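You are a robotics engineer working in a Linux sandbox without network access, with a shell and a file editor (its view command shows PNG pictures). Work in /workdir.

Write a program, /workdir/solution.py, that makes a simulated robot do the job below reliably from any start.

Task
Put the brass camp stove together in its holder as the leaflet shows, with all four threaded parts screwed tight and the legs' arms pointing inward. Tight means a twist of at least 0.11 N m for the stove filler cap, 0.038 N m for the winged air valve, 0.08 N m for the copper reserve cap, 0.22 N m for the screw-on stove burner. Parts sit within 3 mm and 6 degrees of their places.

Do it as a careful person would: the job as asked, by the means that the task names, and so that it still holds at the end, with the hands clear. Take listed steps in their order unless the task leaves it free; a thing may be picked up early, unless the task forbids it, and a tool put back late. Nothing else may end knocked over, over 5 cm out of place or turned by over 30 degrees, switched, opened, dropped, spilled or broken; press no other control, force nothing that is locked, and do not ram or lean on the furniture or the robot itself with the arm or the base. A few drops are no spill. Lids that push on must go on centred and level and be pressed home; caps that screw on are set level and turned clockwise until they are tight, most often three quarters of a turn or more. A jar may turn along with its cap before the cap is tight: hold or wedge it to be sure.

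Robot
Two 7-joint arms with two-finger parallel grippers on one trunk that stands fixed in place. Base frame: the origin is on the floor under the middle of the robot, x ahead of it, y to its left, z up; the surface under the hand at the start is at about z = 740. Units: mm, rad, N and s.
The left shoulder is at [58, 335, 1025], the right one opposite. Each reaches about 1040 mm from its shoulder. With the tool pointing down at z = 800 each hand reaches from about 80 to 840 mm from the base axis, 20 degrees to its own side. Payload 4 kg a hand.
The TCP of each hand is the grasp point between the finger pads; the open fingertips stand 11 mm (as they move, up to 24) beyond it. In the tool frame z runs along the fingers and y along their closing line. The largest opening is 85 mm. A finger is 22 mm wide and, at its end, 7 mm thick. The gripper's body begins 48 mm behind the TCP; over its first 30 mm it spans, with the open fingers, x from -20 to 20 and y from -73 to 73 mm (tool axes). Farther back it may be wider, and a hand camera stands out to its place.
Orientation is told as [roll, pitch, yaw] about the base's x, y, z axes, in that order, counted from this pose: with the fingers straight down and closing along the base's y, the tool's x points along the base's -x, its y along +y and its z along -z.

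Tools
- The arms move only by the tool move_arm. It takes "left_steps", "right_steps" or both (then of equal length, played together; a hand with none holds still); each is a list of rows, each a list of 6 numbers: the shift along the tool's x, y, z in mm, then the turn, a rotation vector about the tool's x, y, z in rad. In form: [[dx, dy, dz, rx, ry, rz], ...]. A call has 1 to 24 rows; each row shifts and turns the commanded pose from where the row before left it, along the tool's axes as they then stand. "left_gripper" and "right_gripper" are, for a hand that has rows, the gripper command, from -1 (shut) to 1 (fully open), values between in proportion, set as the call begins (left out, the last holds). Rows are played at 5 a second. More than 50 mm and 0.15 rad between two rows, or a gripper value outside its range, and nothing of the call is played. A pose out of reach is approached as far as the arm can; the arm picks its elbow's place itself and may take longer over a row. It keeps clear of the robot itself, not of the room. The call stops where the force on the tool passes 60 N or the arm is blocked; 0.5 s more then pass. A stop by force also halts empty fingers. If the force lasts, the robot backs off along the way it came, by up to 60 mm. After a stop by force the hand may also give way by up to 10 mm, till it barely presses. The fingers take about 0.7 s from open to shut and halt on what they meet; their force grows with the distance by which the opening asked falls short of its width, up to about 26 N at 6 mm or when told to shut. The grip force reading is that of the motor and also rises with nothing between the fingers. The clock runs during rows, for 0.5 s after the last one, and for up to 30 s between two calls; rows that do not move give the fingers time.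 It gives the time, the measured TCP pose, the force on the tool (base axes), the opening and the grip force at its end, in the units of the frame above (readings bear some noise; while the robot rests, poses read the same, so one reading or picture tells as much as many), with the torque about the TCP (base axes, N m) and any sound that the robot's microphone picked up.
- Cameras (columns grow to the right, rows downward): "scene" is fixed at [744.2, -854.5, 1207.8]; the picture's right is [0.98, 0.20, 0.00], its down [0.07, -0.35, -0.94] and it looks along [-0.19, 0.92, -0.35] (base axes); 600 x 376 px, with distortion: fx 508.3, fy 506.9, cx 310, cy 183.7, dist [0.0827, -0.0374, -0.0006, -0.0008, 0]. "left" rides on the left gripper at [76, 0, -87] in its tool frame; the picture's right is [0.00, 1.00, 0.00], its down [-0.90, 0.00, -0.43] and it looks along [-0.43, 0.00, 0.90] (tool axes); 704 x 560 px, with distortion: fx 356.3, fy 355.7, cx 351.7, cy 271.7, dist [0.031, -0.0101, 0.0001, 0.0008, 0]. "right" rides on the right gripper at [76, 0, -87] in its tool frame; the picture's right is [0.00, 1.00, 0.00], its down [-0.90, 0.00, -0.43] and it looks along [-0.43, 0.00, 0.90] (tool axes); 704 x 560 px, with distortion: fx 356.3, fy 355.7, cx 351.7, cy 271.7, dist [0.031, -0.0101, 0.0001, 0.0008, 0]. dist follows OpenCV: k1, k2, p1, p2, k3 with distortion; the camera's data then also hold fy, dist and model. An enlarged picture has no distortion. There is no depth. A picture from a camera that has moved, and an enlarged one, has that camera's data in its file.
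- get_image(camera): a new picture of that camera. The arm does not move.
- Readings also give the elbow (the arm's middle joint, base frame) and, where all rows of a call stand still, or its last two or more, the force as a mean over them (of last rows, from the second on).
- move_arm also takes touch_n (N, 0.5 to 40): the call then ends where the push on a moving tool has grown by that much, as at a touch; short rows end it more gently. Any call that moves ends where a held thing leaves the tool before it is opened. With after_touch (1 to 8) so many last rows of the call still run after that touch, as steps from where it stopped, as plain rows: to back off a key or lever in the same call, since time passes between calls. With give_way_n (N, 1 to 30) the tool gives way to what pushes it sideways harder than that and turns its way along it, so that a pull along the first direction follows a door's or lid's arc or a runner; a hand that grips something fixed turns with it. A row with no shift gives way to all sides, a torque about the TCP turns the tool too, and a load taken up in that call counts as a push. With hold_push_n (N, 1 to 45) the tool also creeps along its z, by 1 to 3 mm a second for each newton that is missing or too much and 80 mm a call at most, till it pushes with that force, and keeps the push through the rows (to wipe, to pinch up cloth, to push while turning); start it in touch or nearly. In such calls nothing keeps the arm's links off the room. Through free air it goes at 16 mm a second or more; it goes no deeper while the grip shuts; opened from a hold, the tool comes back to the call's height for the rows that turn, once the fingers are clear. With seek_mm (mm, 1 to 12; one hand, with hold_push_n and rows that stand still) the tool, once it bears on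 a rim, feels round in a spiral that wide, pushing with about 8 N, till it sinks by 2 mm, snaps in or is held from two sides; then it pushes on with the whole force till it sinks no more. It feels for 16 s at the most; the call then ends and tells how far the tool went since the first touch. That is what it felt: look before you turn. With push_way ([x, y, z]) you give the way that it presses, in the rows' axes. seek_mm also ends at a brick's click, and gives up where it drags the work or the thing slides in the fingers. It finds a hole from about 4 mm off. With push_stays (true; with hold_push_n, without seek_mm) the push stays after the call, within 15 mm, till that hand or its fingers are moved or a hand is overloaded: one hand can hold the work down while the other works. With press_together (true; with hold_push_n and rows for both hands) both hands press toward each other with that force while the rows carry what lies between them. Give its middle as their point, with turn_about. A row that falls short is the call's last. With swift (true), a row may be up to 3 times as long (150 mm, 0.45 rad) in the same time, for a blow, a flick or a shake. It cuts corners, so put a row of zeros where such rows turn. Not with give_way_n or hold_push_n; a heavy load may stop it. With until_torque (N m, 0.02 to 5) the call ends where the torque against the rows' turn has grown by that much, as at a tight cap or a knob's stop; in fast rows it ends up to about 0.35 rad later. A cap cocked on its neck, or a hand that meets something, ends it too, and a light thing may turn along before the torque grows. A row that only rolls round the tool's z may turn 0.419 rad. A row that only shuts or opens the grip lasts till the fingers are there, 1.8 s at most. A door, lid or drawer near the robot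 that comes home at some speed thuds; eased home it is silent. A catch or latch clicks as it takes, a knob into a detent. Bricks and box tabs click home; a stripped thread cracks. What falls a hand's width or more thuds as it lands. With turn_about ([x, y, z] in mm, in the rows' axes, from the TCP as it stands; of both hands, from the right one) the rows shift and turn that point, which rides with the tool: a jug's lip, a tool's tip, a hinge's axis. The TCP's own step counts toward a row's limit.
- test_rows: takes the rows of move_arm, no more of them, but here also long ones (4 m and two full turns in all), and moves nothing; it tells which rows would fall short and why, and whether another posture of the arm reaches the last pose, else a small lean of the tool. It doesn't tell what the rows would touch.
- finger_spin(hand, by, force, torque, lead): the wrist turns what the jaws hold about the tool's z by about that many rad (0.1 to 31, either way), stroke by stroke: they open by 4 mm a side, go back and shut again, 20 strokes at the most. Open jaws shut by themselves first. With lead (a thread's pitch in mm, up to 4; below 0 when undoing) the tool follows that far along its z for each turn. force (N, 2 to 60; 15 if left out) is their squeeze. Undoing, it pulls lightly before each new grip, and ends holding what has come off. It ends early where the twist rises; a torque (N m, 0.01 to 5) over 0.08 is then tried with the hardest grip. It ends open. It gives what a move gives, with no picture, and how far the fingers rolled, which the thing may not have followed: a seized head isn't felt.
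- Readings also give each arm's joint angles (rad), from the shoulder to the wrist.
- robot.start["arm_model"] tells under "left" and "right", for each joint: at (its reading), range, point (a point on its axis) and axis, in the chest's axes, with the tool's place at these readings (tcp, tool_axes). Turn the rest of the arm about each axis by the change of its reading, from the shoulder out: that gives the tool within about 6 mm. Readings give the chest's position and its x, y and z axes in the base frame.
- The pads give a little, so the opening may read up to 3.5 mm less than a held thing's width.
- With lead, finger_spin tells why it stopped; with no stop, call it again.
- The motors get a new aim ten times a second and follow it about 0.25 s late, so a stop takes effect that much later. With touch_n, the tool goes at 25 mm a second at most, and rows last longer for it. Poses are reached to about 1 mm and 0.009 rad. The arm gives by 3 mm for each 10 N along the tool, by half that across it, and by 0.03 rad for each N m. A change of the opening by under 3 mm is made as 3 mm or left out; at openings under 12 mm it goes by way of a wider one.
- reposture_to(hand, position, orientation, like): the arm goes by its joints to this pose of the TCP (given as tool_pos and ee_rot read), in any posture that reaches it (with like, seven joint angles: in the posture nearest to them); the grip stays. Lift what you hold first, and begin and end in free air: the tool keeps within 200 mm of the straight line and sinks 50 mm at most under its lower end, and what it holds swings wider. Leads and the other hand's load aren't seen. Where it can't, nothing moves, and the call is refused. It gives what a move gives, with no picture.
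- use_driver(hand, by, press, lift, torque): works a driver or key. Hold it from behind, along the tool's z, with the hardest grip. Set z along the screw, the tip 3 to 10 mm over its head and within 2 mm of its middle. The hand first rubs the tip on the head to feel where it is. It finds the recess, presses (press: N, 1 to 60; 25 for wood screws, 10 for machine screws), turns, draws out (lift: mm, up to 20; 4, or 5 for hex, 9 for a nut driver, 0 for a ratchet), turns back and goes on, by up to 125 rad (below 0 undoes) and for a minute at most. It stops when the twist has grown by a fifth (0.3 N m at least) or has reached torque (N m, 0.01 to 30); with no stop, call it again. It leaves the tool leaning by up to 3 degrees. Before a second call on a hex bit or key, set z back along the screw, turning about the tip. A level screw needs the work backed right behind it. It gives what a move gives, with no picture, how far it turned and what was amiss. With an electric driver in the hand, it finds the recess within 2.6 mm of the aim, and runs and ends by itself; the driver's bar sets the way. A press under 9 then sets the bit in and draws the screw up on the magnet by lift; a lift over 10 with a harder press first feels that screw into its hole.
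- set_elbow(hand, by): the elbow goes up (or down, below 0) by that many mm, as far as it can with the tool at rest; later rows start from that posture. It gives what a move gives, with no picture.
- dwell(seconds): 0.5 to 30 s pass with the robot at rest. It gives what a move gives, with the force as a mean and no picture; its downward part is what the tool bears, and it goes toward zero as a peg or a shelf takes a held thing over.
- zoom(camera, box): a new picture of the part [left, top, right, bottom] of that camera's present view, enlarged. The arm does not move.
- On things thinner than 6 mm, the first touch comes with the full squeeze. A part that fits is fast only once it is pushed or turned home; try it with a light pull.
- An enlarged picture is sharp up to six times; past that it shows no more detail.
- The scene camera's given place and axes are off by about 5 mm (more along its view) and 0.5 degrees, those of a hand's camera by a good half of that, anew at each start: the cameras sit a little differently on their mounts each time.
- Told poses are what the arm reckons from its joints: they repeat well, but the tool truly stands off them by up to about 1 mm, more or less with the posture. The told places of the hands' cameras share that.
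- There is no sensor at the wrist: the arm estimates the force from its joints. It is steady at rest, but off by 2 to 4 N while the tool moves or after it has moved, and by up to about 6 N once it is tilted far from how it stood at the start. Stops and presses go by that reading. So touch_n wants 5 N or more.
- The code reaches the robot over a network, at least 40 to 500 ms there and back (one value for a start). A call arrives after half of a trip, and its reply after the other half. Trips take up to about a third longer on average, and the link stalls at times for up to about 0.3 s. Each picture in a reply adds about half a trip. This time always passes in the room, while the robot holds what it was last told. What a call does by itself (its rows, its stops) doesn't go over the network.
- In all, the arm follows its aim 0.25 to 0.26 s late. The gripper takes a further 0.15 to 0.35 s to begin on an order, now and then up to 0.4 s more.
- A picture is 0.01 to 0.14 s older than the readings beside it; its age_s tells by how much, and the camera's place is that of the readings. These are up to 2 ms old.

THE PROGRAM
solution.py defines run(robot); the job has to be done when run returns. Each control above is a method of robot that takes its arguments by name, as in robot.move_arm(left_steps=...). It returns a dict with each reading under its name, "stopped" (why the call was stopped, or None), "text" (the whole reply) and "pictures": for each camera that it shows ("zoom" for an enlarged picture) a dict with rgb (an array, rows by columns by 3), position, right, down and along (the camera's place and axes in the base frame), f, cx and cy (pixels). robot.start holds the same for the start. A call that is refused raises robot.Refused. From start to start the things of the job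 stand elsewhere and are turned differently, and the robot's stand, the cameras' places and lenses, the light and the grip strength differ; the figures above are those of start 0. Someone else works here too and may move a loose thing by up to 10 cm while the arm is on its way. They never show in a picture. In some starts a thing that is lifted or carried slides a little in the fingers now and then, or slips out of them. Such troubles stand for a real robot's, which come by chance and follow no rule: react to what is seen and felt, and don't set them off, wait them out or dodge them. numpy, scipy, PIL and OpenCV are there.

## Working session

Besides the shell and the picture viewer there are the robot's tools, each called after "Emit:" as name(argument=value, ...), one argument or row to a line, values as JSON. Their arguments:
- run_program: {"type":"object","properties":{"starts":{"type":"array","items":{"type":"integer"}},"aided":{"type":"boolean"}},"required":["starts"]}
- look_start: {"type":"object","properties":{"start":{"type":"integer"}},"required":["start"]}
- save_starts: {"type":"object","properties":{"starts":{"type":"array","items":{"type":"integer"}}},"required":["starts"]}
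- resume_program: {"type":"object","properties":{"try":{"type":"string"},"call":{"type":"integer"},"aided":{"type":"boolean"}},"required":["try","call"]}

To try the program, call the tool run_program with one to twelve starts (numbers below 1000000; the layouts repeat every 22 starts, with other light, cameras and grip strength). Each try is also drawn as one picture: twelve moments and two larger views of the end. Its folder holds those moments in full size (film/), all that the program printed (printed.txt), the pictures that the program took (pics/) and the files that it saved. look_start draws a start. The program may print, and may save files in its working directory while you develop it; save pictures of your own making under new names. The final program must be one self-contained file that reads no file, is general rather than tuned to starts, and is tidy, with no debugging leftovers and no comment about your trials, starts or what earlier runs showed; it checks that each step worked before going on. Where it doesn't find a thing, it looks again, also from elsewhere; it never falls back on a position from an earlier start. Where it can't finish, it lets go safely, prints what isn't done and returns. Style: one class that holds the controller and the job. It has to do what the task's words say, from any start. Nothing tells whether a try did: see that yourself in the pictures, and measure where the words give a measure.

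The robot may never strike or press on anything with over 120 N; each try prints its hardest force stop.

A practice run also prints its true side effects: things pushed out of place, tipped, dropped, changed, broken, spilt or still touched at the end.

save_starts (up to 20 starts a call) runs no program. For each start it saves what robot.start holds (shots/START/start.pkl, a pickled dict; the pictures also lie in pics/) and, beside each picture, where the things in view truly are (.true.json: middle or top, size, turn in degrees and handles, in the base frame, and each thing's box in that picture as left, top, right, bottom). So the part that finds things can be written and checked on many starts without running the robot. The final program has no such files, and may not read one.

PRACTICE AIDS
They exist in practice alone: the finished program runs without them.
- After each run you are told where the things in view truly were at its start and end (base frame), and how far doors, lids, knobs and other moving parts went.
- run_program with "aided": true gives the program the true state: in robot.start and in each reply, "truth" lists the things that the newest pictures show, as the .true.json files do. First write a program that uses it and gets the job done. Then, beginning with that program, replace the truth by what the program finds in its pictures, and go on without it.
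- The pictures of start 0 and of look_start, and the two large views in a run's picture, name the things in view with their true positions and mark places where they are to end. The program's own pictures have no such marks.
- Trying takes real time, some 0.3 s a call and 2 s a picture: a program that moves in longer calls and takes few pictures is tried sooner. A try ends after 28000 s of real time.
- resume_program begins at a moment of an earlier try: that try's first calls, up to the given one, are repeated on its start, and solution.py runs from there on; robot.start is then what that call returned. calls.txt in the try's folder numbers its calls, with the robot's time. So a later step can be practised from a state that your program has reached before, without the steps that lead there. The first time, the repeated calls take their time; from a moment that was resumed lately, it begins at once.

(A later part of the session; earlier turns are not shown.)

```bash
cd /workdir; cat src/20_things.py src/30_arm.py
```

```text
# ---------------------------------------------------------------- the stove kit

TABLE = 740.0
BODY_FOOT = TABLE + 9
SOCKETS = [turned(Z, at) @ frame((71, 0, 0)) for at in (90, 210, 330)]
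FILLER_NECK, RESERVE_STUD = (0, -45), (-39, 22.5)
PUMP = turned(Z, 30) @ frame((0, 0, 45)) @ turned(Y, 90)
ANY_ROLL = range(0, 360, 15)

BODY = shape(
    [tube(64.1, 10, 66, soft=(2, 8)), hexagon(16.5, 66, 78.2, 30), tube(5.9, 78.2, 94, soft=(0, 1.2)),
     tube(8.4, 66, 76.9, at=FILLER_NECK, soft=(0, 1.2)), tube(5.9, 66, 77.3, at=RESERVE_STUD, soft=(0, 1.2))]
    + [box(x, y, (0, 58.3), pose=socket) for socket in SOCKETS for x, y in (
        ((-6.5, 6.5), (3.85, 6.5)), ((-6.5, 6.5), (-6.5, -3.85)),
        ((3.85, 6.5), (-3.85, 3.85)), ((-6.5, -3.85), (-3.85, 3.85)))],
    plain=[tube(9, 62, 93, pose=PUMP)] + [box((-6, 15), (-15, 15), (0, 11), pose=socket) for socket in SOCKETS])
HOLDER = shape(
    [box(x, y, (-9, 10.5)) for x, y in (((-85.5, 96.6), (-78.7, -68.4)), ((-85.5, 96.6), (81.9, 92.2)),
                                        ((-85.5, -75.2), (-68.4, 81.9)), ((86.3, 96.6), (-68.4, 81.9)))],
    6, plain=[box((-76, 87), (-69, 82), (-9, 0))])
BODY_IN_HOLDER = Record(**{**vars(shape(BODY.solids[:17] + HOLDER.solids[:4], 4)), "core": BODY.core})
RACK = shape([box((-80, 80), (-165, 165), (0, 12))], 5)
RACK_FITTINGS = shape([box((x - 16, x + 16), (-131, -99), (12, 32)) for x in (-50, 0, 50)], 3,
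                      plain=[box((x - 4, x + 4), (30, 150), (12, 22)) for x in (-30, 30)])
LEG_BLOCKS = [frame((x, -115, 12)) @ turned(Z, 90) for x in (-50, 0, 50)]
BOARD = shape([box((-75, 75), (-135, 135), (0, 12))], 4)
BOARD_FITTINGS = shape([tube(5.7, 12, 23, at=(-33, 85))], 1.5)
LEAFLET_FACE = frame((0, -96, 0)) @ turned(X, -27)
LEAFLET = shape([box((-210, 210), (0, 1), (0, 299), pose=LEAFLET_FACE)], 12,
                plain=[prism([(-93, 0), (96, 0), (41, 262)], -208, 208, pose=frame(axes=np.c_[Y, Z, X]))])


def hold(width, band, at=(0, 0), rolls=(0,), cover=5):
    """A place for the pads: they close on a line along the part's axis, over the heights in band."""
    return Record(width=width, band=band, cover=cover, tilts=range(-180, 180, 5), cost=0, grips=None,
                  frames=[frame((*at, sum(band) / 2)) @ turned(Z, roll) for roll in rolls])


def end_hold(height):
    """The pads on the two ends of a round part that lies on its side."""
    return Record(width=height, band=(-3, 3), cover=4, tilts=[0], cost=0, grips=None,
                  frames=[frame((0, 0, height / 2)) @ turned(Z, 90) @ turned(X, side) for side in (90, -90)])


def slant_hold(width, band):
    """The pads on opposite rims of a round part, aslant: a last resort."""
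    slant = heading((width, np.ptp(band)))
    return Record(width=np.hypot(width, np.ptp(band)) - .5, band=(-4, 4), cover=7, tilts=range(-180, 180, 10), cost=45,
                  grips=None, frames=[frame((0, 0, sum(band) / 2)) @ turned(X, side) for side in (slant, -slant)])


def cap(radius, height, bore, bevel, extra=()):
    return shape([tube(radius, 0, height - .9, bore, soft=(.5, .8)), tube(radius - bevel, height - 3, height), *extra],
                 1.2)


def dish(radius, bore, hole, floor, height):
    """A shallow cup with a hole, in which the edge between floor and wall shows too."""
    thing = shape([tube(radius, 0, floor, hole, soft=(2.4, 0)), tube(radius, floor, height, bore)], 1.6)
    thing.edges = np.vstack([thing.edges, [(*(bore * out + floor * Z), *-out, *Z, 0) for out in circle(88)]])
    return thing


def kind(name, thing, colour, holds, seats, mouth, rests, rolls=ANY_ROLL, looks=(0,), drop=0.0, thread=None,
         topples=45, spare=None):
    """One sort of part.

    seats: where it ends, in the body's frame; mouth: the height at which it first meets its seat;
    rests: the (tilt, roll) in which it can lie on a flat top; rolls: turns about its axis that leave it
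    the same for the job; looks: turns about its axis that look different; drop: how far it may slide
    home by itself; thread: its pitch, how far it runs down after it is set on and the twist that is tight;
    topples: the tilt at which it falls over when stood on the table, 0 if it cannot be stood there;
    spare: holds that only serve to set it down elsewhere.
    """
    thing.middle = np.array([0, 0, thing.points[:, 2].max() / 2])
    if spare is None:
        spare = [end_hold(2 * thing.middle[2]), slant_hold(holds[0].width, holds[0].band)]
    return Record(name=name, shape=thing, colour=colour, holds=holds, seats=seats, mouth=mouth, rests=rests,
                  rolls=list(rolls), looks=looks, drop=drop, thread=thread, topples=topples, spare=spare,
                  size=np.linalg.norm(thing.points - thing.middle, axis=1).max())


def thread(pitch, run, tight):
    return Record(pitch=pitch, run=run, tight=tight)


CAP_RESTS = [(0, 0), (90, 0), (180, 0)]
FILLER = kind("filler cap", cap(12.6, 14, 8.8, .95, [tube(2.95, 14, 21.8, soft=(0, .8))]), "brass",
              [hold(25.4, (1, 13))], [frame((*FILLER_NECK, 68))], 77, [(0, 0), (90, 0), (141, 0)],
              thread=thread(1.2, 3.6, .11))
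RESERVE = kind("reserve cap", cap(11.3, 18, 6.8, .95), "copper",
               [hold(22.6, (1, 16.5))], [frame((*RESERVE_STUD, 66.2))], 77.3, CAP_RESTS,
               thread=thread(1.0, 3.4, .08))
VALVE = kind("air valve", shape([tube(6.4, 0, 9.8, 3), box((-12.3, 12.3), (-2.1, 2.1), (8.8, 20.5), 1.7)], .9), "brass",
             [hold(24.6, (11, 20), rolls=(90,), cover=4)], [frame((*FILLER_NECK, 82.2))], 89.8, [(114, 90), (0, 0), (180, 0)],
             rolls=(0, 180), looks=(0, 45, 90, 135), thread=thread(1.0, 3.2, .038), topples=30,
             spare=[hold(12.8, (0, 8.5), rolls=(90,), cover=4), end_hold(20.5)])
CUP = kind("spirit cup", dish(24, 22.5, 6.7, 3.3, 12.4), "brass", [hold(48, (2.5, 12))], [frame((0, 0, 78.2))], 94,
           CAP_RESTS, drop=6, topples=78)
BURNER = kind("burner", shape([hexagon(17.7, 0, 14.2), tube(18.9, 30.6, 35, soft=(1, 0)), tube(18.9, 35, 46, 16.3),
                               tube(6, 35, 54, soft=(0, 1.6))], 1.5, plain=[tube(7, 14.2, 30.6)]), "brass",
              [hold(37.8, (31.5, 46), cover=7)], [frame((0, 0, 81))], 94, [(71, 0), (0, 0), (149, 0)],
              looks=(0, 30), thread=thread(1.2, 7.5, .22), topples=10,
              spare=[hold(19.5, (0, 14), cover=6), slant_hold(37.8, (31, 46))])
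INNER = kind("inner flame cap", cap(10.2, 17.8, 6.6, .85), "steel",
             [hold(20, (0, 16.5), cover=4)], [frame((0, 0, 120.8))], 136, CAP_RESTS, drop=6)
OUTER = kind("outer flame cap", cap(14.75, 23.6, 11.4, .75), "black",
             [hold(30, (0, 22.5))], [frame((0, 0, 120.8))], 139, CAP_RESTS, drop=4)
WINDSHIELD = kind("windshield", shape([tube(29, 0, 70, 27.5)], 2.5), "steel",
                  [hold(58, (30, 70), cover=10)], [frame((0, 0, 66.2))], 145, [(0, 0), (15, 0), (90, 0)],
                  topples=25, spare=[end_hold(70)])
LEG = kind("leg", shape([box((-3.45, 3.45), (-3.45, 3.45), (0, 30), .5), tube(3.25, 30, 133, soft=(0, 1)),
                         tube(1.6, 133, 137), box((0, 31.7), (-2.5, 2.5), (119, 125.1), .5)], .9, most=10), "steel",
           [hold(6.5, (100, 134), rolls=(0, 180), cover=15), hold(6.5, (70, 105), rolls=(90, 270), cover=18)],
           [socket @ frame((0, 0, 34.3)) @ turned(Z, 180) for socket in SOCKETS], 58.3, [(0, 0), (90, 90), (90, -90)],
           rolls=(0,), looks=range(0, 360, 30), topples=0,
           spare=[hold(6.5, (low, low + 40), rolls=(90, 270), cover=18) for low in (32, 55, 80)])
RING = kind("pot ring", shape([tube(63.3, 0, 4, 37)] + [box((38.5, 62.1), (-2.5, 2.5), (4, 12.7), .5, turned(Z, at))
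                                                        for at in range(0, 360, 60)], 3), "black",
            [hold(28, (0, 4), at=(0, 49.3), rolls=(0, 180), cover=2.2)], [frame((0, 0, 159.4))], 171.5, [(0, 0)],
            rolls=range(0, 360, 60), looks=(0, 15, 30, 45), topples=0, spare=[])
ORDER = [FILLER, RESERVE, VALVE, CUP, BURNER, INNER, OUTER, WINDSHIELD, LEG, LEG, LEG, RING]


# ---------------------------------------------------------------- the arms and hands

SIDES = {"left": 1, "right": -1}
CAMERAS = (*SIDES, "scene")
UPPER_ARM, FOREARM, WRIST_TO_TCP = 420.8, 314.3, 309.5
POINTING_DOWN = frame(axes=np.diag([-1.0, 1, -1]))
CAMERA = frame((76, 0, -87), np.array([[0, -.9026, -.4305], [1, 0, 0], [0, -.4305, .9026]]))
FULL_OPENING = 85.3
ELBOW_SWING = .3
PAD_LENGTH = 37.5


def shoulder(hand):
    return np.array([60, 330 * SIDES[hand], 1024.7])


def attitude(yaw, pitch=0.0, at=(0, 0, 0)):
    return frame(at) @ turned(Z, yaw) @ turned(Y, pitch) @ POINTING_DOWN


def fingertip(opening):
    """How far the fingertips stand beyond the TCP; the fingers swing on links."""
    return -32.6 + np.sqrt(57.15 ** 2 - (opening / 2 - 5.1) ** 2)


def zyz(axes):
    return (np.arctan2(axes[..., 1, 2], axes[..., 0, 2]), np.arccos(np.clip(axes[..., 2, 2], -1, 1)),
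            np.arctan2(axes[..., 2, 1], -axes[..., 2, 0]))


def posture(hand, poses, swing=ELBOW_SWING):
    """The arm for a stack of tool poses, with its elbow up and swung outward."""
    side, root = SIDES[hand], shoulder(hand)
    wrist = poses[:, :3, 3] - WRIST_TO_TCP * poses[:, :3, 2]
    span = np.linalg.norm(wrist - root, axis=1, keepdims=True)
    out = unit(wrist - root)
    up = unit(Z - out * out[:, 2:])
    up = up * np.cos(swing) + np.cross(up, out) * side * np.sin(swing)
    bend = np.clip((UPPER_ARM ** 2 + span ** 2 - FOREARM ** 2) / (2 * UPPER_ARM * span), -1, 1)
    upper = bend * out + np.sqrt(1 - bend ** 2) * up
    elbow = root + UPPER_ARM * upper
    lower, hinge = unit(wrist - elbow), np.cross(up, out)
    forearm = np.stack([np.cross(hinge, lower), hinge, lower], -1)
    a1, a2, a3 = zyz(np.stack([np.cross(hinge, upper), hinge, upper], -1))
    a4 = np.arccos(np.clip((upper * lower).sum(1), -1, 1))
    a5, a6, a7 = zyz(forearm.transpose(0, 2, 1) @ poses[:, :3, :3] * [-1, -1, 1])
    span = span[:, 0]
    forward = (upper * unit(out * [1, 1, 0])).sum(1)
    slack = np.min([(731 - span) / 100, (span - 270) / 100, 2.9 - abs(a5), a6 - .2, 1.97 - a6, 2.92 - abs(a7),
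                    4 * (forward - .12), (wrist[:, 0] - 150) / 100, (wrist[:, 1] * side + 220) / 100], axis=0)
    return Record(joints=np.c_[-side * a1, a2, side * a3, a4, side * a5, a6, side * a7], slack=slack, wrist=wrist,
                  span_room=(731 - span) / 100, elbow=elbow, forearm=forearm, wrist_angles=np.c_[a5, a6, a7])


def sweep(hand, start, goal, by_joints):
    """Tool poses from start to goal; by_joints, the wrist turns the way its joints' ranges allow."""
    ends = posture(hand, np.array([start, goal]))
    turn = np.linalg.norm(np.diff(ends.wrist_angles, axis=0)) if by_joints else turn_size(start, goal)
    poses = between(start, goal, int(max(gap_between(start, goal) / 12, turn / .068)) + 1)
    if by_joints:
        wrists = np.zeros_like(poses)
        wrists[:, :3, 3] = np.linspace(*ends.wrist, len(poses))
        bends = Rotation.from_euler("ZYZ", np.linspace(*ends.wrist_angles, len(poses))).as_matrix()
        poses[:, :3, :3] = posture(hand, wrists).forearm @ bends * [-1, -1, 1]
    return poses


def hand_solids(opening):
    """What of the hand can hide things from a camera, in the tool frame."""
    half, tip = opening / 2, fingertip(opening)
    solids = [box((-16, 16), (-40, 40), (-100, -51)), tube(45, -330, -100)]
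    for side in (1, -1):
        links = [(half + 1, tip - 37), (6, -81), (62, -90), (half + 33, tip - 46), (half + 14, tip - 37)]
        solids += [box((-11.4, 11.4), (side * (half + .3), side * (half + 7.5)), (tip - PAD_LENGTH, tip + .6)),
                   box((-8, 8), (side * (half + 6), side * (half + 14)), (tip - PAD_LENGTH, tip - 5)),
                   prism(links, -20, 20, pose=frame(axes=np.c_[side * Y, Z, side * X]))]
    return solids


def hand_balls(opening):
    """Rows of centre and radius that fill the hand and wrist, in the tool frame."""
    half, tip = opening / 2, fingertip(opening)

    def grid(xs, ys, zs, radius):
        return [(x, y, z, radius) for x in xs for y in ys for z in zs]

    balls = grid([0], [0], range(-135, -330, -30), 50) + grid([0], (-20, 0, 20), (-75, -100), 25)
    balls += grid((55, 82), [0], [-102], 25) + grid([-42], (-10, 10), (-92, -110), 22)
    balls += grid([60], (-34, -12, 12, 34), [-153], 27)
    for side in (1, -1):
        balls += grid(np.linspace(-11, 11, 5), side * (half + np.array([0, 7])), tip - np.array([0, 4, 9, 15]), 0)
        balls += grid((-7.5, 0, 7.5), [side * (half + 3.5)], tip - np.arange(19, 38, 5), 3.5)
        balls += grid((-4, 4), [side * (half + 9.5)], tip - np.arange(10, 38, 6), 4)
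        for a, b in (((half + 9, tip - 45), (13, -81)), ((half + 25, tip - 50), (60, -82))):
            balls += [(x, side * y, z, 10) for x in (-11, 0, 11) for y, z in np.linspace(a, b, 5)]
    return np.array(balls)


def clearance(hand, poses, balls, solids, limit=25.0):
    """For each tool pose, the least room between the arm with its balls and the table or the solids."""
    arm = posture(hand, poses)
    forearm = arm.wrist[:, None] + np.linspace(.12, 1, 8)[:, None] * (arm.elbow - arm.wrist)[:, None]
    centres = np.concatenate([balls[:, :3] @ poses[:, :3, :3].transpose(0, 2, 1) + poses[:, None, :3, 3], forearm], 1)
    radii = np.r_[balls[:, 3], np.linspace(60, 95, 8)]
    room = np.minimum((centres[..., 2] - radii).min(1, initial=1e4) - TABLE, limit)
    groups = np.arange(0, len(radii), 12)
    low = np.minimum.reduceat(centres - radii[:, None], groups, 1)
    high = np.maximum.reduceat(centres + radii[:, None], groups, 1)
    for s in solids:
        middle = apply(s.pose, Z * sum(s.z) / 2)
        extent = np.abs(s.pose[:3, 2]) * (s.z[1] - s.z[0]) / 2 + s.radius * np.linalg.norm(s.pose[:3, :2], axis=1)
        apart = np.maximum(low - (middle + extent), middle - extent - high).max(2)
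        pose, group = np.nonzero(apart < room[:, None])
        if len(pose):
            ball = np.minimum(groups[group, None] + np.arange(12), len(radii) - 1)
            np.minimum.at(room, pose, (distance([s], centres[pose[:, None], ball]) - radii[ball]).min(1))
    return room


def load_balls(kind, in_hand):
    """Balls without radius on the edges and the round walls of a held part, in the tool frame."""
    flanks = kind.shape.flanks[:, None]
    walls = (flanks[..., :3] + flanks[..., 6:] * circle(17)).reshape(-1, 3)
    points = np.vstack([each[::len(each) // 120 + 1] for each in (kind.shape.points, walls)])
    return np.c_[apply(in_hand, points), np.zeros(len(points))]


def parking(hand):
    return attitude(60 * SIDES[hand], 0, (420, 500 * SIDES[hand], 1060))


def raised(hand, poses, lift):
    """The poses lifted by so much and moved toward or away from the shoulder as far as the arm's reach demands."""
    out = poses[..., :3, 3] - WRIST_TO_TCP * poses[..., :3, 2] - shoulder(hand)
    level, height = np.linalg.norm(out[..., :2], axis=-1), out[..., 2] + lift
    nearest = 72 + np.sqrt(np.maximum(FOREARM ** 2 - (405 - height) ** 2, 0))
    farthest = np.sqrt(np.maximum(725 ** 2 - height ** 2, 0))
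    poses = poses.copy()
    poses[..., :3, 3] += Z * lift + unit(out * [1, 1, 0]) * (np.clip(level, nearest, farthest) - level)[..., None]
    return poses


def stride(a, b):
    """About how far the hand's parts move between poses."""
    return np.maximum(gap_between(a, b), 175 * turn_size(a, b))


def lifted_way(hand, line, balls, solids, margin, strain, loaded):
    """The best way along a line of tool poses that rises above it where there is more room, or None.

    It keeps the margin to the solids and uses up so much strain of the arm's reserve in reach.
    A load is carried low and slowly, so that it comes to no harm if it slips.
    """
    lifts = np.arange(0, max(1100 - line[:, 2, 3].min(), 30), 12)
    poses = np.concatenate([raised(hand, line, lift) for lift in lifts])
    index = np.arange(len(poses)).reshape(len(lifts), -1)
    here, there = index[0, [0, -1]]
    poses[[here, there]] = line[[0, -1]]
    arm, room = posture(hand, poses), clearance(hand, poses, balls, solids, 60)
    needed = np.minimum(*(room[end] - .5 + margin / 90 * stride(poses, poses[end]) for end in (here, there)))
    good = (room > np.minimum(needed, margin)) & (arm.slack + strain > min(0, arm.slack[[here, there]].min() - .05))
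    toll = 1 + ((22 if loaded else 35) / np.maximum(room, 3)) ** 3 + loaded * (poses[:, 2, 3] - TABLE) / 100
    a, b = np.hstack([(one.ravel(), other.ravel()) for one, other in (
        (index[:, :-1], index[:, 1:]), (index[:-1], index[1:]),
        (index[:-1, :-1], index[1:, 1:]), (index[1:, :-1], index[:-1, 1:]))])
    joined = good[a] & good[b] & (abs(arm.wrist_angles[a] - arm.wrist_angles[b]).max(1) < .25)
    a, b = a[joined], b[joined]
    graph = sparse.csr_matrix(((stride(poses[a], poses[b]) + .1) * (toll[a] + toll[b]), (a, b)), (len(poses),) * 2)
    onward = csgraph.dijkstra(graph, False, there, return_predecessors=True)[1]
    way = [poses[here]]
    while here != there:
        if onward[here] < 0:
            return None
        ahead = poses[onward[here]]
        if gap_between(way[-1], ahead) > np.clip(.8 * room[here], 17.5, 25 if loaded else 48) \
                or turn_size(way[-1], ahead) > .145:
            way.append(poses[here])
        here = onward[here]
    return [*way[1:], poses[there]]


def route(hand, start, goal, balls, solids, loaded):
    """Poses from start to goal that keep the arm in reach and clear of the solids, or None."""
    if clearance(hand, goal[None], balls, solids)[0] < 0:
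        return None
    back = frame((0, 0, -70))
    middle = (start + goal)[:3, 3] / 2
    detours = [[], [start @ back, goal @ back]]
    detours += [[start @ back, attitude(yaw, 0, at), goal @ back]
                for at in (middle, (520, 80 * SIDES[hand], middle[2])) for yaw in (0, 90, 270, 180)]
    for care, detour, by_joints in itertools.product(((14, 0), (6, .06), (3, .15)), detours, (False, True)):
        stops = [start, *detour, goal]
        line = np.concatenate([sweep(hand, a, b, by_joints) for a, b in zip(stops, stops[1:])])
        if abs(np.diff(posture(hand, line).wrist_angles, axis=0)).max() < 1:
            way = lifted_way(hand, line, balls, solids, *care, loaded)
            if way:
                return way
    return None


def effort(hand, poses, start):
    """About how many seconds it takes to get to each pose."""
    winding = abs(posture(hand, poses).wrist_angles - posture(hand, start[None]).wrist_angles).max(1)
    return np.max([gap_between(start, poses) / 150, turn_size(start, poses) / .5, winding / .5], axis=0)


def standpoints(hand, point, backs, balls, solids, lowest):
    """Free tool poses that point at the point from these distances."""
    leans = [np.eye(4)] + [turned(Z, at) @ turned(Y, tilt) @ turned(Z, -at)
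                           for tilt in (20, 40) for at in range(0, 360, 45)]
    poses = np.array([frame(point) @ lean @ attitude(yaw) @ frame((0, 0, -back))
                      for lean in leans for yaw in range(0, 360, 30) for back in backs])
    poses = poses[(posture(hand, poses).slack > .15) & (poses[:, 2, 3] > lowest)]
    return poses[clearance(hand, poses, balls, solids) > 20]


def pick_standpoints(hand, poses, start, points, solids, count, twist=0.0, axis=Z):
    """Some poses near each other that show the points from different sides, none of them square to the axis.

    With twist, the poses are also differently turned.
    """
    if not len(poses):
        return []
    eyes = (poses @ CAMERA)[:, :3, 3]
    sights = unit(eyes - points.mean(0))
    rays = np.repeat(eyes, len(points), 0)
    covered = hidden(solids, np.tile(points, (len(eyes), 1)), rays).reshape(len(eyes), -1).mean(1)
    cost = 30 * covered + 25 * np.maximum(.72 - sights[:, 2], 0) + np.linalg.norm(eyes - points.mean(0), axis=1) / 60
    cost += 25 * np.maximum(.5 - abs(sights @ axis), 0)
    sights = np.c_[sights, twist * poses[:, :3, 0]]
    apart, chosen = np.full(len(poses), .85 + twist), []
    for _ in range(count):
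        best = np.argmin(cost + effort(hand, poses, chosen[-1] if chosen else start) - 16 * apart)
        chosen.append(poses[best])
        apart = np.minimum(apart, np.linalg.norm(sights - sights[best], axis=1))
    return chosen
```

```bash
cd /workdir; cat src/35_grasp.py
```

```text
# ---------------------------------------------------------------- choosing grasps

BACK = frame((0, 0, -45))


def grips(kind, hold):
    """Tool poses in a part's frame that put the pads on this hold, with their tilts and how poorly they hold.

    Those that point the same way form a family, for which the best of them stands as leader.
    """
    tip, tools, rows, leaders = fingertip(hold.width), [], [], []
    offsets = lattice(spread(12, 1.5 if hold.cover < 5 else 3), [0], np.arange(-8.0, 32) - tip)
    line = np.outer(np.arange(*hold.band, .5) + .25 - np.mean(hold.band), Z)
    fingers = lattice(spread(11, 2.2), np.array([-1, 1]) * (hold.width / 2 + 1.5), np.arange(tip, -44, -2.5))
    room = np.vstack([fingers, lattice(spread(18, 3), spread(30, 5), [-44])])
    for tilt in hold.tilts:
        lean = turned(Y, tilt) @ POINTING_DOWN
        x, _, z = (line @ lean[:3, :3] - offsets[:, None]).T
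        inside = np.min([11 - abs(x), tip - z, z - tip + PAD_LENGTH], axis=0)
        cover, firm = (np.clip(inside / margin, 0, 1).sum(0) / 2 for margin in (1.5, 4))
        good = np.flatnonzero(cover >= hold.cover)
        good = good[distance(kind.shape.solids, apply(hold.frames[0] @ lean, room + offsets[good, None])).min(1) > .9]
        poor = 6 * hold.cover / firm[good] + abs(offsets[good, 0]) / 5 + (offsets[good, 2] + tip + 8) / 12
        for at in hold.frames if len(good) else []:
            tools += [at @ lean @ frame(offset) for offset in offsets[good]]
            rows += [(abs(tilt), hold.cost + cost, len(leaders)) for cost in poor]
            leaders.append(tools[poor.argmin() - len(good)])
    tilts, costs, family = np.transpose(rows)
    return Record(tools=np.array(tools), tilts=tilts, costs=costs, family=family.astype(int), leaders=np.array(leaders))


def open_balls(width, gap):
    """The room that the fingers need to close on this width, from a gap at each side."""
    balls = hand_balls(width + 2 * gap)
    balls[:, 2] += fingertip(width) - fingertip(width + 2 * gap)
    balls[balls[:, 3] >= 10, 3] += 3
    return balls


def approach_slack(hand, tools, rise):
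    """How well the arm reaches each tool pose, from behind and from above."""
    return np.min([posture(hand, poses).slack for poses in (tools, tools @ BACK, shifted(tools, Z * rise))], axis=0)


def arm_costs(arm, site, tools, solids):
    """For each grip on each pose of a site: the cost of the hand's lean and of the arm's reach and room."""
    up = site.poses[:, 2] @ tools
    lean = np.degrees(np.arccos(np.clip(-up[..., 2], -1, 1)))
    table = np.where((lean < site.lean) & (abs(up[..., 1]) < .6), (lean / 28) ** 3 + 30 * abs(up[..., 1]), np.inf)
    row, column = np.nonzero(np.isfinite(table))
    poses, balls = site.poses[column] @ tools[row], hand_balls(30)
    slack = approach_slack(arm.hand, poses, site.rise)
    room = clearance(arm.hand, poses, balls[balls[:, 3] > 20], solids, 20)
    costs = .4 / (np.maximum(slack, 0) + .05) + (20 - room) / 4 + effort(arm.hand, poses, arm.start) / 3
    for failed in arm.failures:
        costs += 30 * np.exp(-(stride(poses, failed) / 60) ** 2)
    table[row, column] += np.where((slack > -.08) & (room > -8), costs, np.inf)
    return table + site.costs


def best_poses(hand, site, tools, table, budget, width, gap, solids):
    """For each grip: the cost and index of the site's best pose within the budget at which the fingers have room."""
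    up = site.poses[:, 2] @ tools
    lowest = up[..., 3] + up[..., 2] * fingertip(width) - 11 * abs(up[..., 0]) - width / 2 * abs(up[..., 1])
    table = np.where(lowest > ground(solids, site.poses[:, :3, 3])[:, 2] + .7, table, np.inf)
    row, column = np.nonzero(table < np.minimum(budget - 2.8, np.sort(table)[:, :96][:, -1] + .01)[:, None])
    poses = site.poses[column] @ tools[row]
    index, balls = np.flatnonzero(approach_slack(hand, poses, site.rise) > .02), open_balls(width, gap)
    for moved, least in ((poses, .7), (poses @ BACK, 5), (shifted(poses, Z * site.rise), 2), (shifted(poses, Z * 4), 1.2)):
        room = clearance(hand, moved[index], balls, solids, 5)
        index, room = index[room >= least], room[room >= least]
    exact = np.full(table.shape, np.inf)
    exact[row[index], column[index]] = table[row[index], column[index]] + 14 / room
    return exact.min(1), exact.argmin(1)


def choose_grasp(arm, kind, pose, goal, solids, limit):
    """The best way for an arm to take a part to one of the goal's poses, if one costs less than the limit."""
    best = None
    if len(kind.rolls) > 6:
        pose = pose @ turned(Z, heading(-pose[2]))
    pick = Record(poses=np.array([pose @ turned(Z, roll) for roll in kind.rolls]), costs=arm.extra, rise=30, lean=65)
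    for hold in goal.holds:
        each = hold.grips = hold.grips or grips(kind, hold)
        take, leave = (arm_costs(arm, site, each.leaders, solids) for site in (pick, goal))
        for gap, penalty in ((6, 0), (3, 4)):
            costs = each.costs + penalty + goal.per_tilt * each.tilts
            least = leave.min(1)[each.family] + 2.8
            bound = costs + take.min(1)[each.family] + 2.8 + least
            order = np.argsort(bound)
            for rows in np.split(order, np.cumsum(np.minimum(2 * np.arange(1, len(order)), 64))):
                if not len(rows) or bound[rows[0]] >= limit:
                    break
                tools, family = each.tools[rows], each.family[rows]
                first, picks = best_poses(arm.hand, pick, tools, take[family], limit - costs[rows] - least[rows],
                                          hold.width, gap, solids)
                if first.min() == np.inf:
                    continue
                second, places = best_poses(arm.hand, goal, tools, leave[family], limit - costs[rows] - first,
                                            hold.width, gap, solids)
                total = costs[rows] + first + second
                if total.min() < limit:
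                    limit, at = total.min(), total.argmin()
                    best = Record(cost=limit, hand=arm.hand, width=hold.width, gap=gap, goal=goal,
                                  tool=pick.poses[picks[at]] @ tools[at], place=goal.poses[places[at]],
                                  end=goal.poses[places[at]] @ tools[at])
    return best


def plan_move(arms, kind, pose, goals, solids):
    """The best move of a part to one of the goals, each of which is listed with the most that it may cost."""
    best = None
    for (goal, most), arm in itertools.product(goals, arms):
        best = choose_grasp(arm, kind, pose, goal, solids, min(most, best.cost) if best else most) or best
    return best


def seat_goal(kind, seat):
    """The poses in which a part may be let go on its seat."""
    lifts = [kind.thread.run] if kind.thread else np.unique(np.linspace(0, kind.drop, 4))
    rolls = ANY_ROLL if kind.thread else kind.rolls
    return Record(poses=np.array([seat @ frame((0, 0, lift)) @ turned(Z, roll) for lift in lifts for roll in rolls]),
                  costs=np.repeat(lifts, len(rolls)) / 2, rise=kind.mouth - kind.seats[0][2, 3] + 10 - lifts[0],
                  holds=kind.holds, lean=35 if kind.topples else 95, per_tilt=1.5, final=True)


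def resting(kind, tilt, roll):
    """The pose of a part that is so tilted toward x and rolled, with its lowest point on the plane z = 0."""
    turn = turned(Y, tilt) @ turned(Z, roll) @ frame(-kind.shape.middle)
    return shifted(turn, -Z * apply(turn, kind.shape.points)[:, 2].min())


def onward_costs(arms, kind, bases, lean, solids):
    """How hard it is to come at each base again, with the hand leaning so far toward the base's x."""
    tools = np.array([frame(Z * 20) @ turned(Y, lean) @ attitude(yaw) for yaw in (0, 180)])
    site = Record(poses=bases, costs=-(lean / 28) ** 3, rise=30, lean=90)
    balls, costs = hand_balls(kind.holds[0].width + 12), np.full(len(bases), 50.0)
    links = np.vstack([balls[balls[:, 3] == 10] - (0, 0, back, 0) for back in (0, 25, 50)])
    for arm in arms:
        room = clearance(arm.hand, bases @ tools[0], links, solids, 18)
        costs = np.minimum(costs, arm_costs(arm, site, tools, solids).min(0) + (18 - room) ** 2 / 8)
    return costs


def aside_goal(arms, kind, spots, solids, earlier):
    """The poses in which a part may be let go on the way; each costs what is then left to do.

    That is upright, or so little tilted and lifted that it still ends upright, or else as it can lie.
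    Poses like the earlier ones of the part lead nowhere, and each detour costs more than the last.
    """
    detour = 12 + 6 * len(earlier)
    ways = [(kind.topples * share, drop, 0, detour * (1 + 2.5 * share ** 2 + drop / 12))
            for share in (0, .25, .5, .75) for drop in (0, 4) if kind.topples]
    ways += [(tilt, 0, min(tilt, 180 - tilt / 2) / 2, 3 * detour + (34 if tilt < 120 else 94))
             for tilt in {tilt for tilt, _ in kind.rests if tilt > 45 or not kind.topples}]
    bases = np.array([frame(spot) @ turned(Z, way) for spot in spots for way in range(0, 360, 20)])
    onward = {lean: onward_costs(arms, kind, bases, lean, solids) for lean in {way[2] for way in ways}}
    roll, poses, costs = max(roll for _, roll in kind.rests), [], []
    for tilt, drop, lean, cost in ways:
        for side in (roll, roll + 180) if tilt else [roll]:
            poses += list(bases @ frame(Z * drop) @ resting(kind, tilt, side))
            costs += list(cost + onward[lean] + np.arange(len(bases)) // 18 / 2)
    poses = np.array(poses)
    for pose in earlier:
        costs += 80 * np.exp(-(gap_between(poses, pose) / 60) ** 2 - 2 * ((poses - pose)[:, :3, 2] ** 2).sum(1))
    return Record(poses=poses, costs=costs, rise=25, holds=kind.holds + kind.spare, lean=75, per_tilt=0.0, final=False)


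def free_spots(kind, body, marks, solids, count=6):
    """Flat places among the marks on the table that have room round them and are well in reach."""
    spots = ground(solids, body[:3, 3] + lattice(spread(360, 12), spread(360, 12)))
    spots = spots[(beyond(marks, spots) < -12) & (distance(solids, spots + Z * 10) > 8)]
    rim = circle(15)
    edge = ground(solids, (spots[:, None] + (kind.size + 3) * rim).reshape(-1, 3))[:, 2].reshape(len(spots), -1)
    spots = spots[(edge == spots[:, 2:]).all(1)]
    room = np.array([(distance(solids, spots[:, None] + (kind.size + out) * rim + Z * (10 + out / 3)) > 7).mean(1)
                     for out in (-kind.size / 2, 4, 16, 30, 50, 80, 120)])
    above = np.array([frame(spot + Z * 70) for spot in spots]).reshape(-1, 4, 4) @ attitude(180)
    reach = np.max([np.minimum(posture(hand, above).slack, .6) for hand in SIDES], axis=0)
    scores = 2 * room.sum(0) + 6 * reach - np.linalg.norm(spots - body[:3, 3], axis=1) / 200
    return spots[peaks(scores * (room[:2].min(0) == 1) * (reach > .1), spots, 55, count)]


def twisting_centre(hand, kind, pose, run, solids):
    """The lowest place of the upright tool on a screwed part at which it can turn all round down the run."""
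    hold = kind.holds[0]
    for depth in np.arange(hold.band[0], hold.band[1] - hold.cover):
        centre = pose[:3, 3] + Z * (depth + fingertip(hold.width))
        tools = np.array([attitude(yaw, 0, centre - Z * run) for yaw in ANY_ROLL])
        if clearance(hand, tools, open_balls(hold.width, 5), solids).min() > 2:
            return centre
    raise RuntimeError(f"no room to turn the {kind.name}")


def grounded(kind, pose, solids):
    """The pose of a part, set exactly on the top that it seems to rest on."""
    above = heights(kind, pose, solids)
    above = above[above > -4].min(initial=9)
    return shifted(pose, -Z * above * (abs(above) < 2.5))
```

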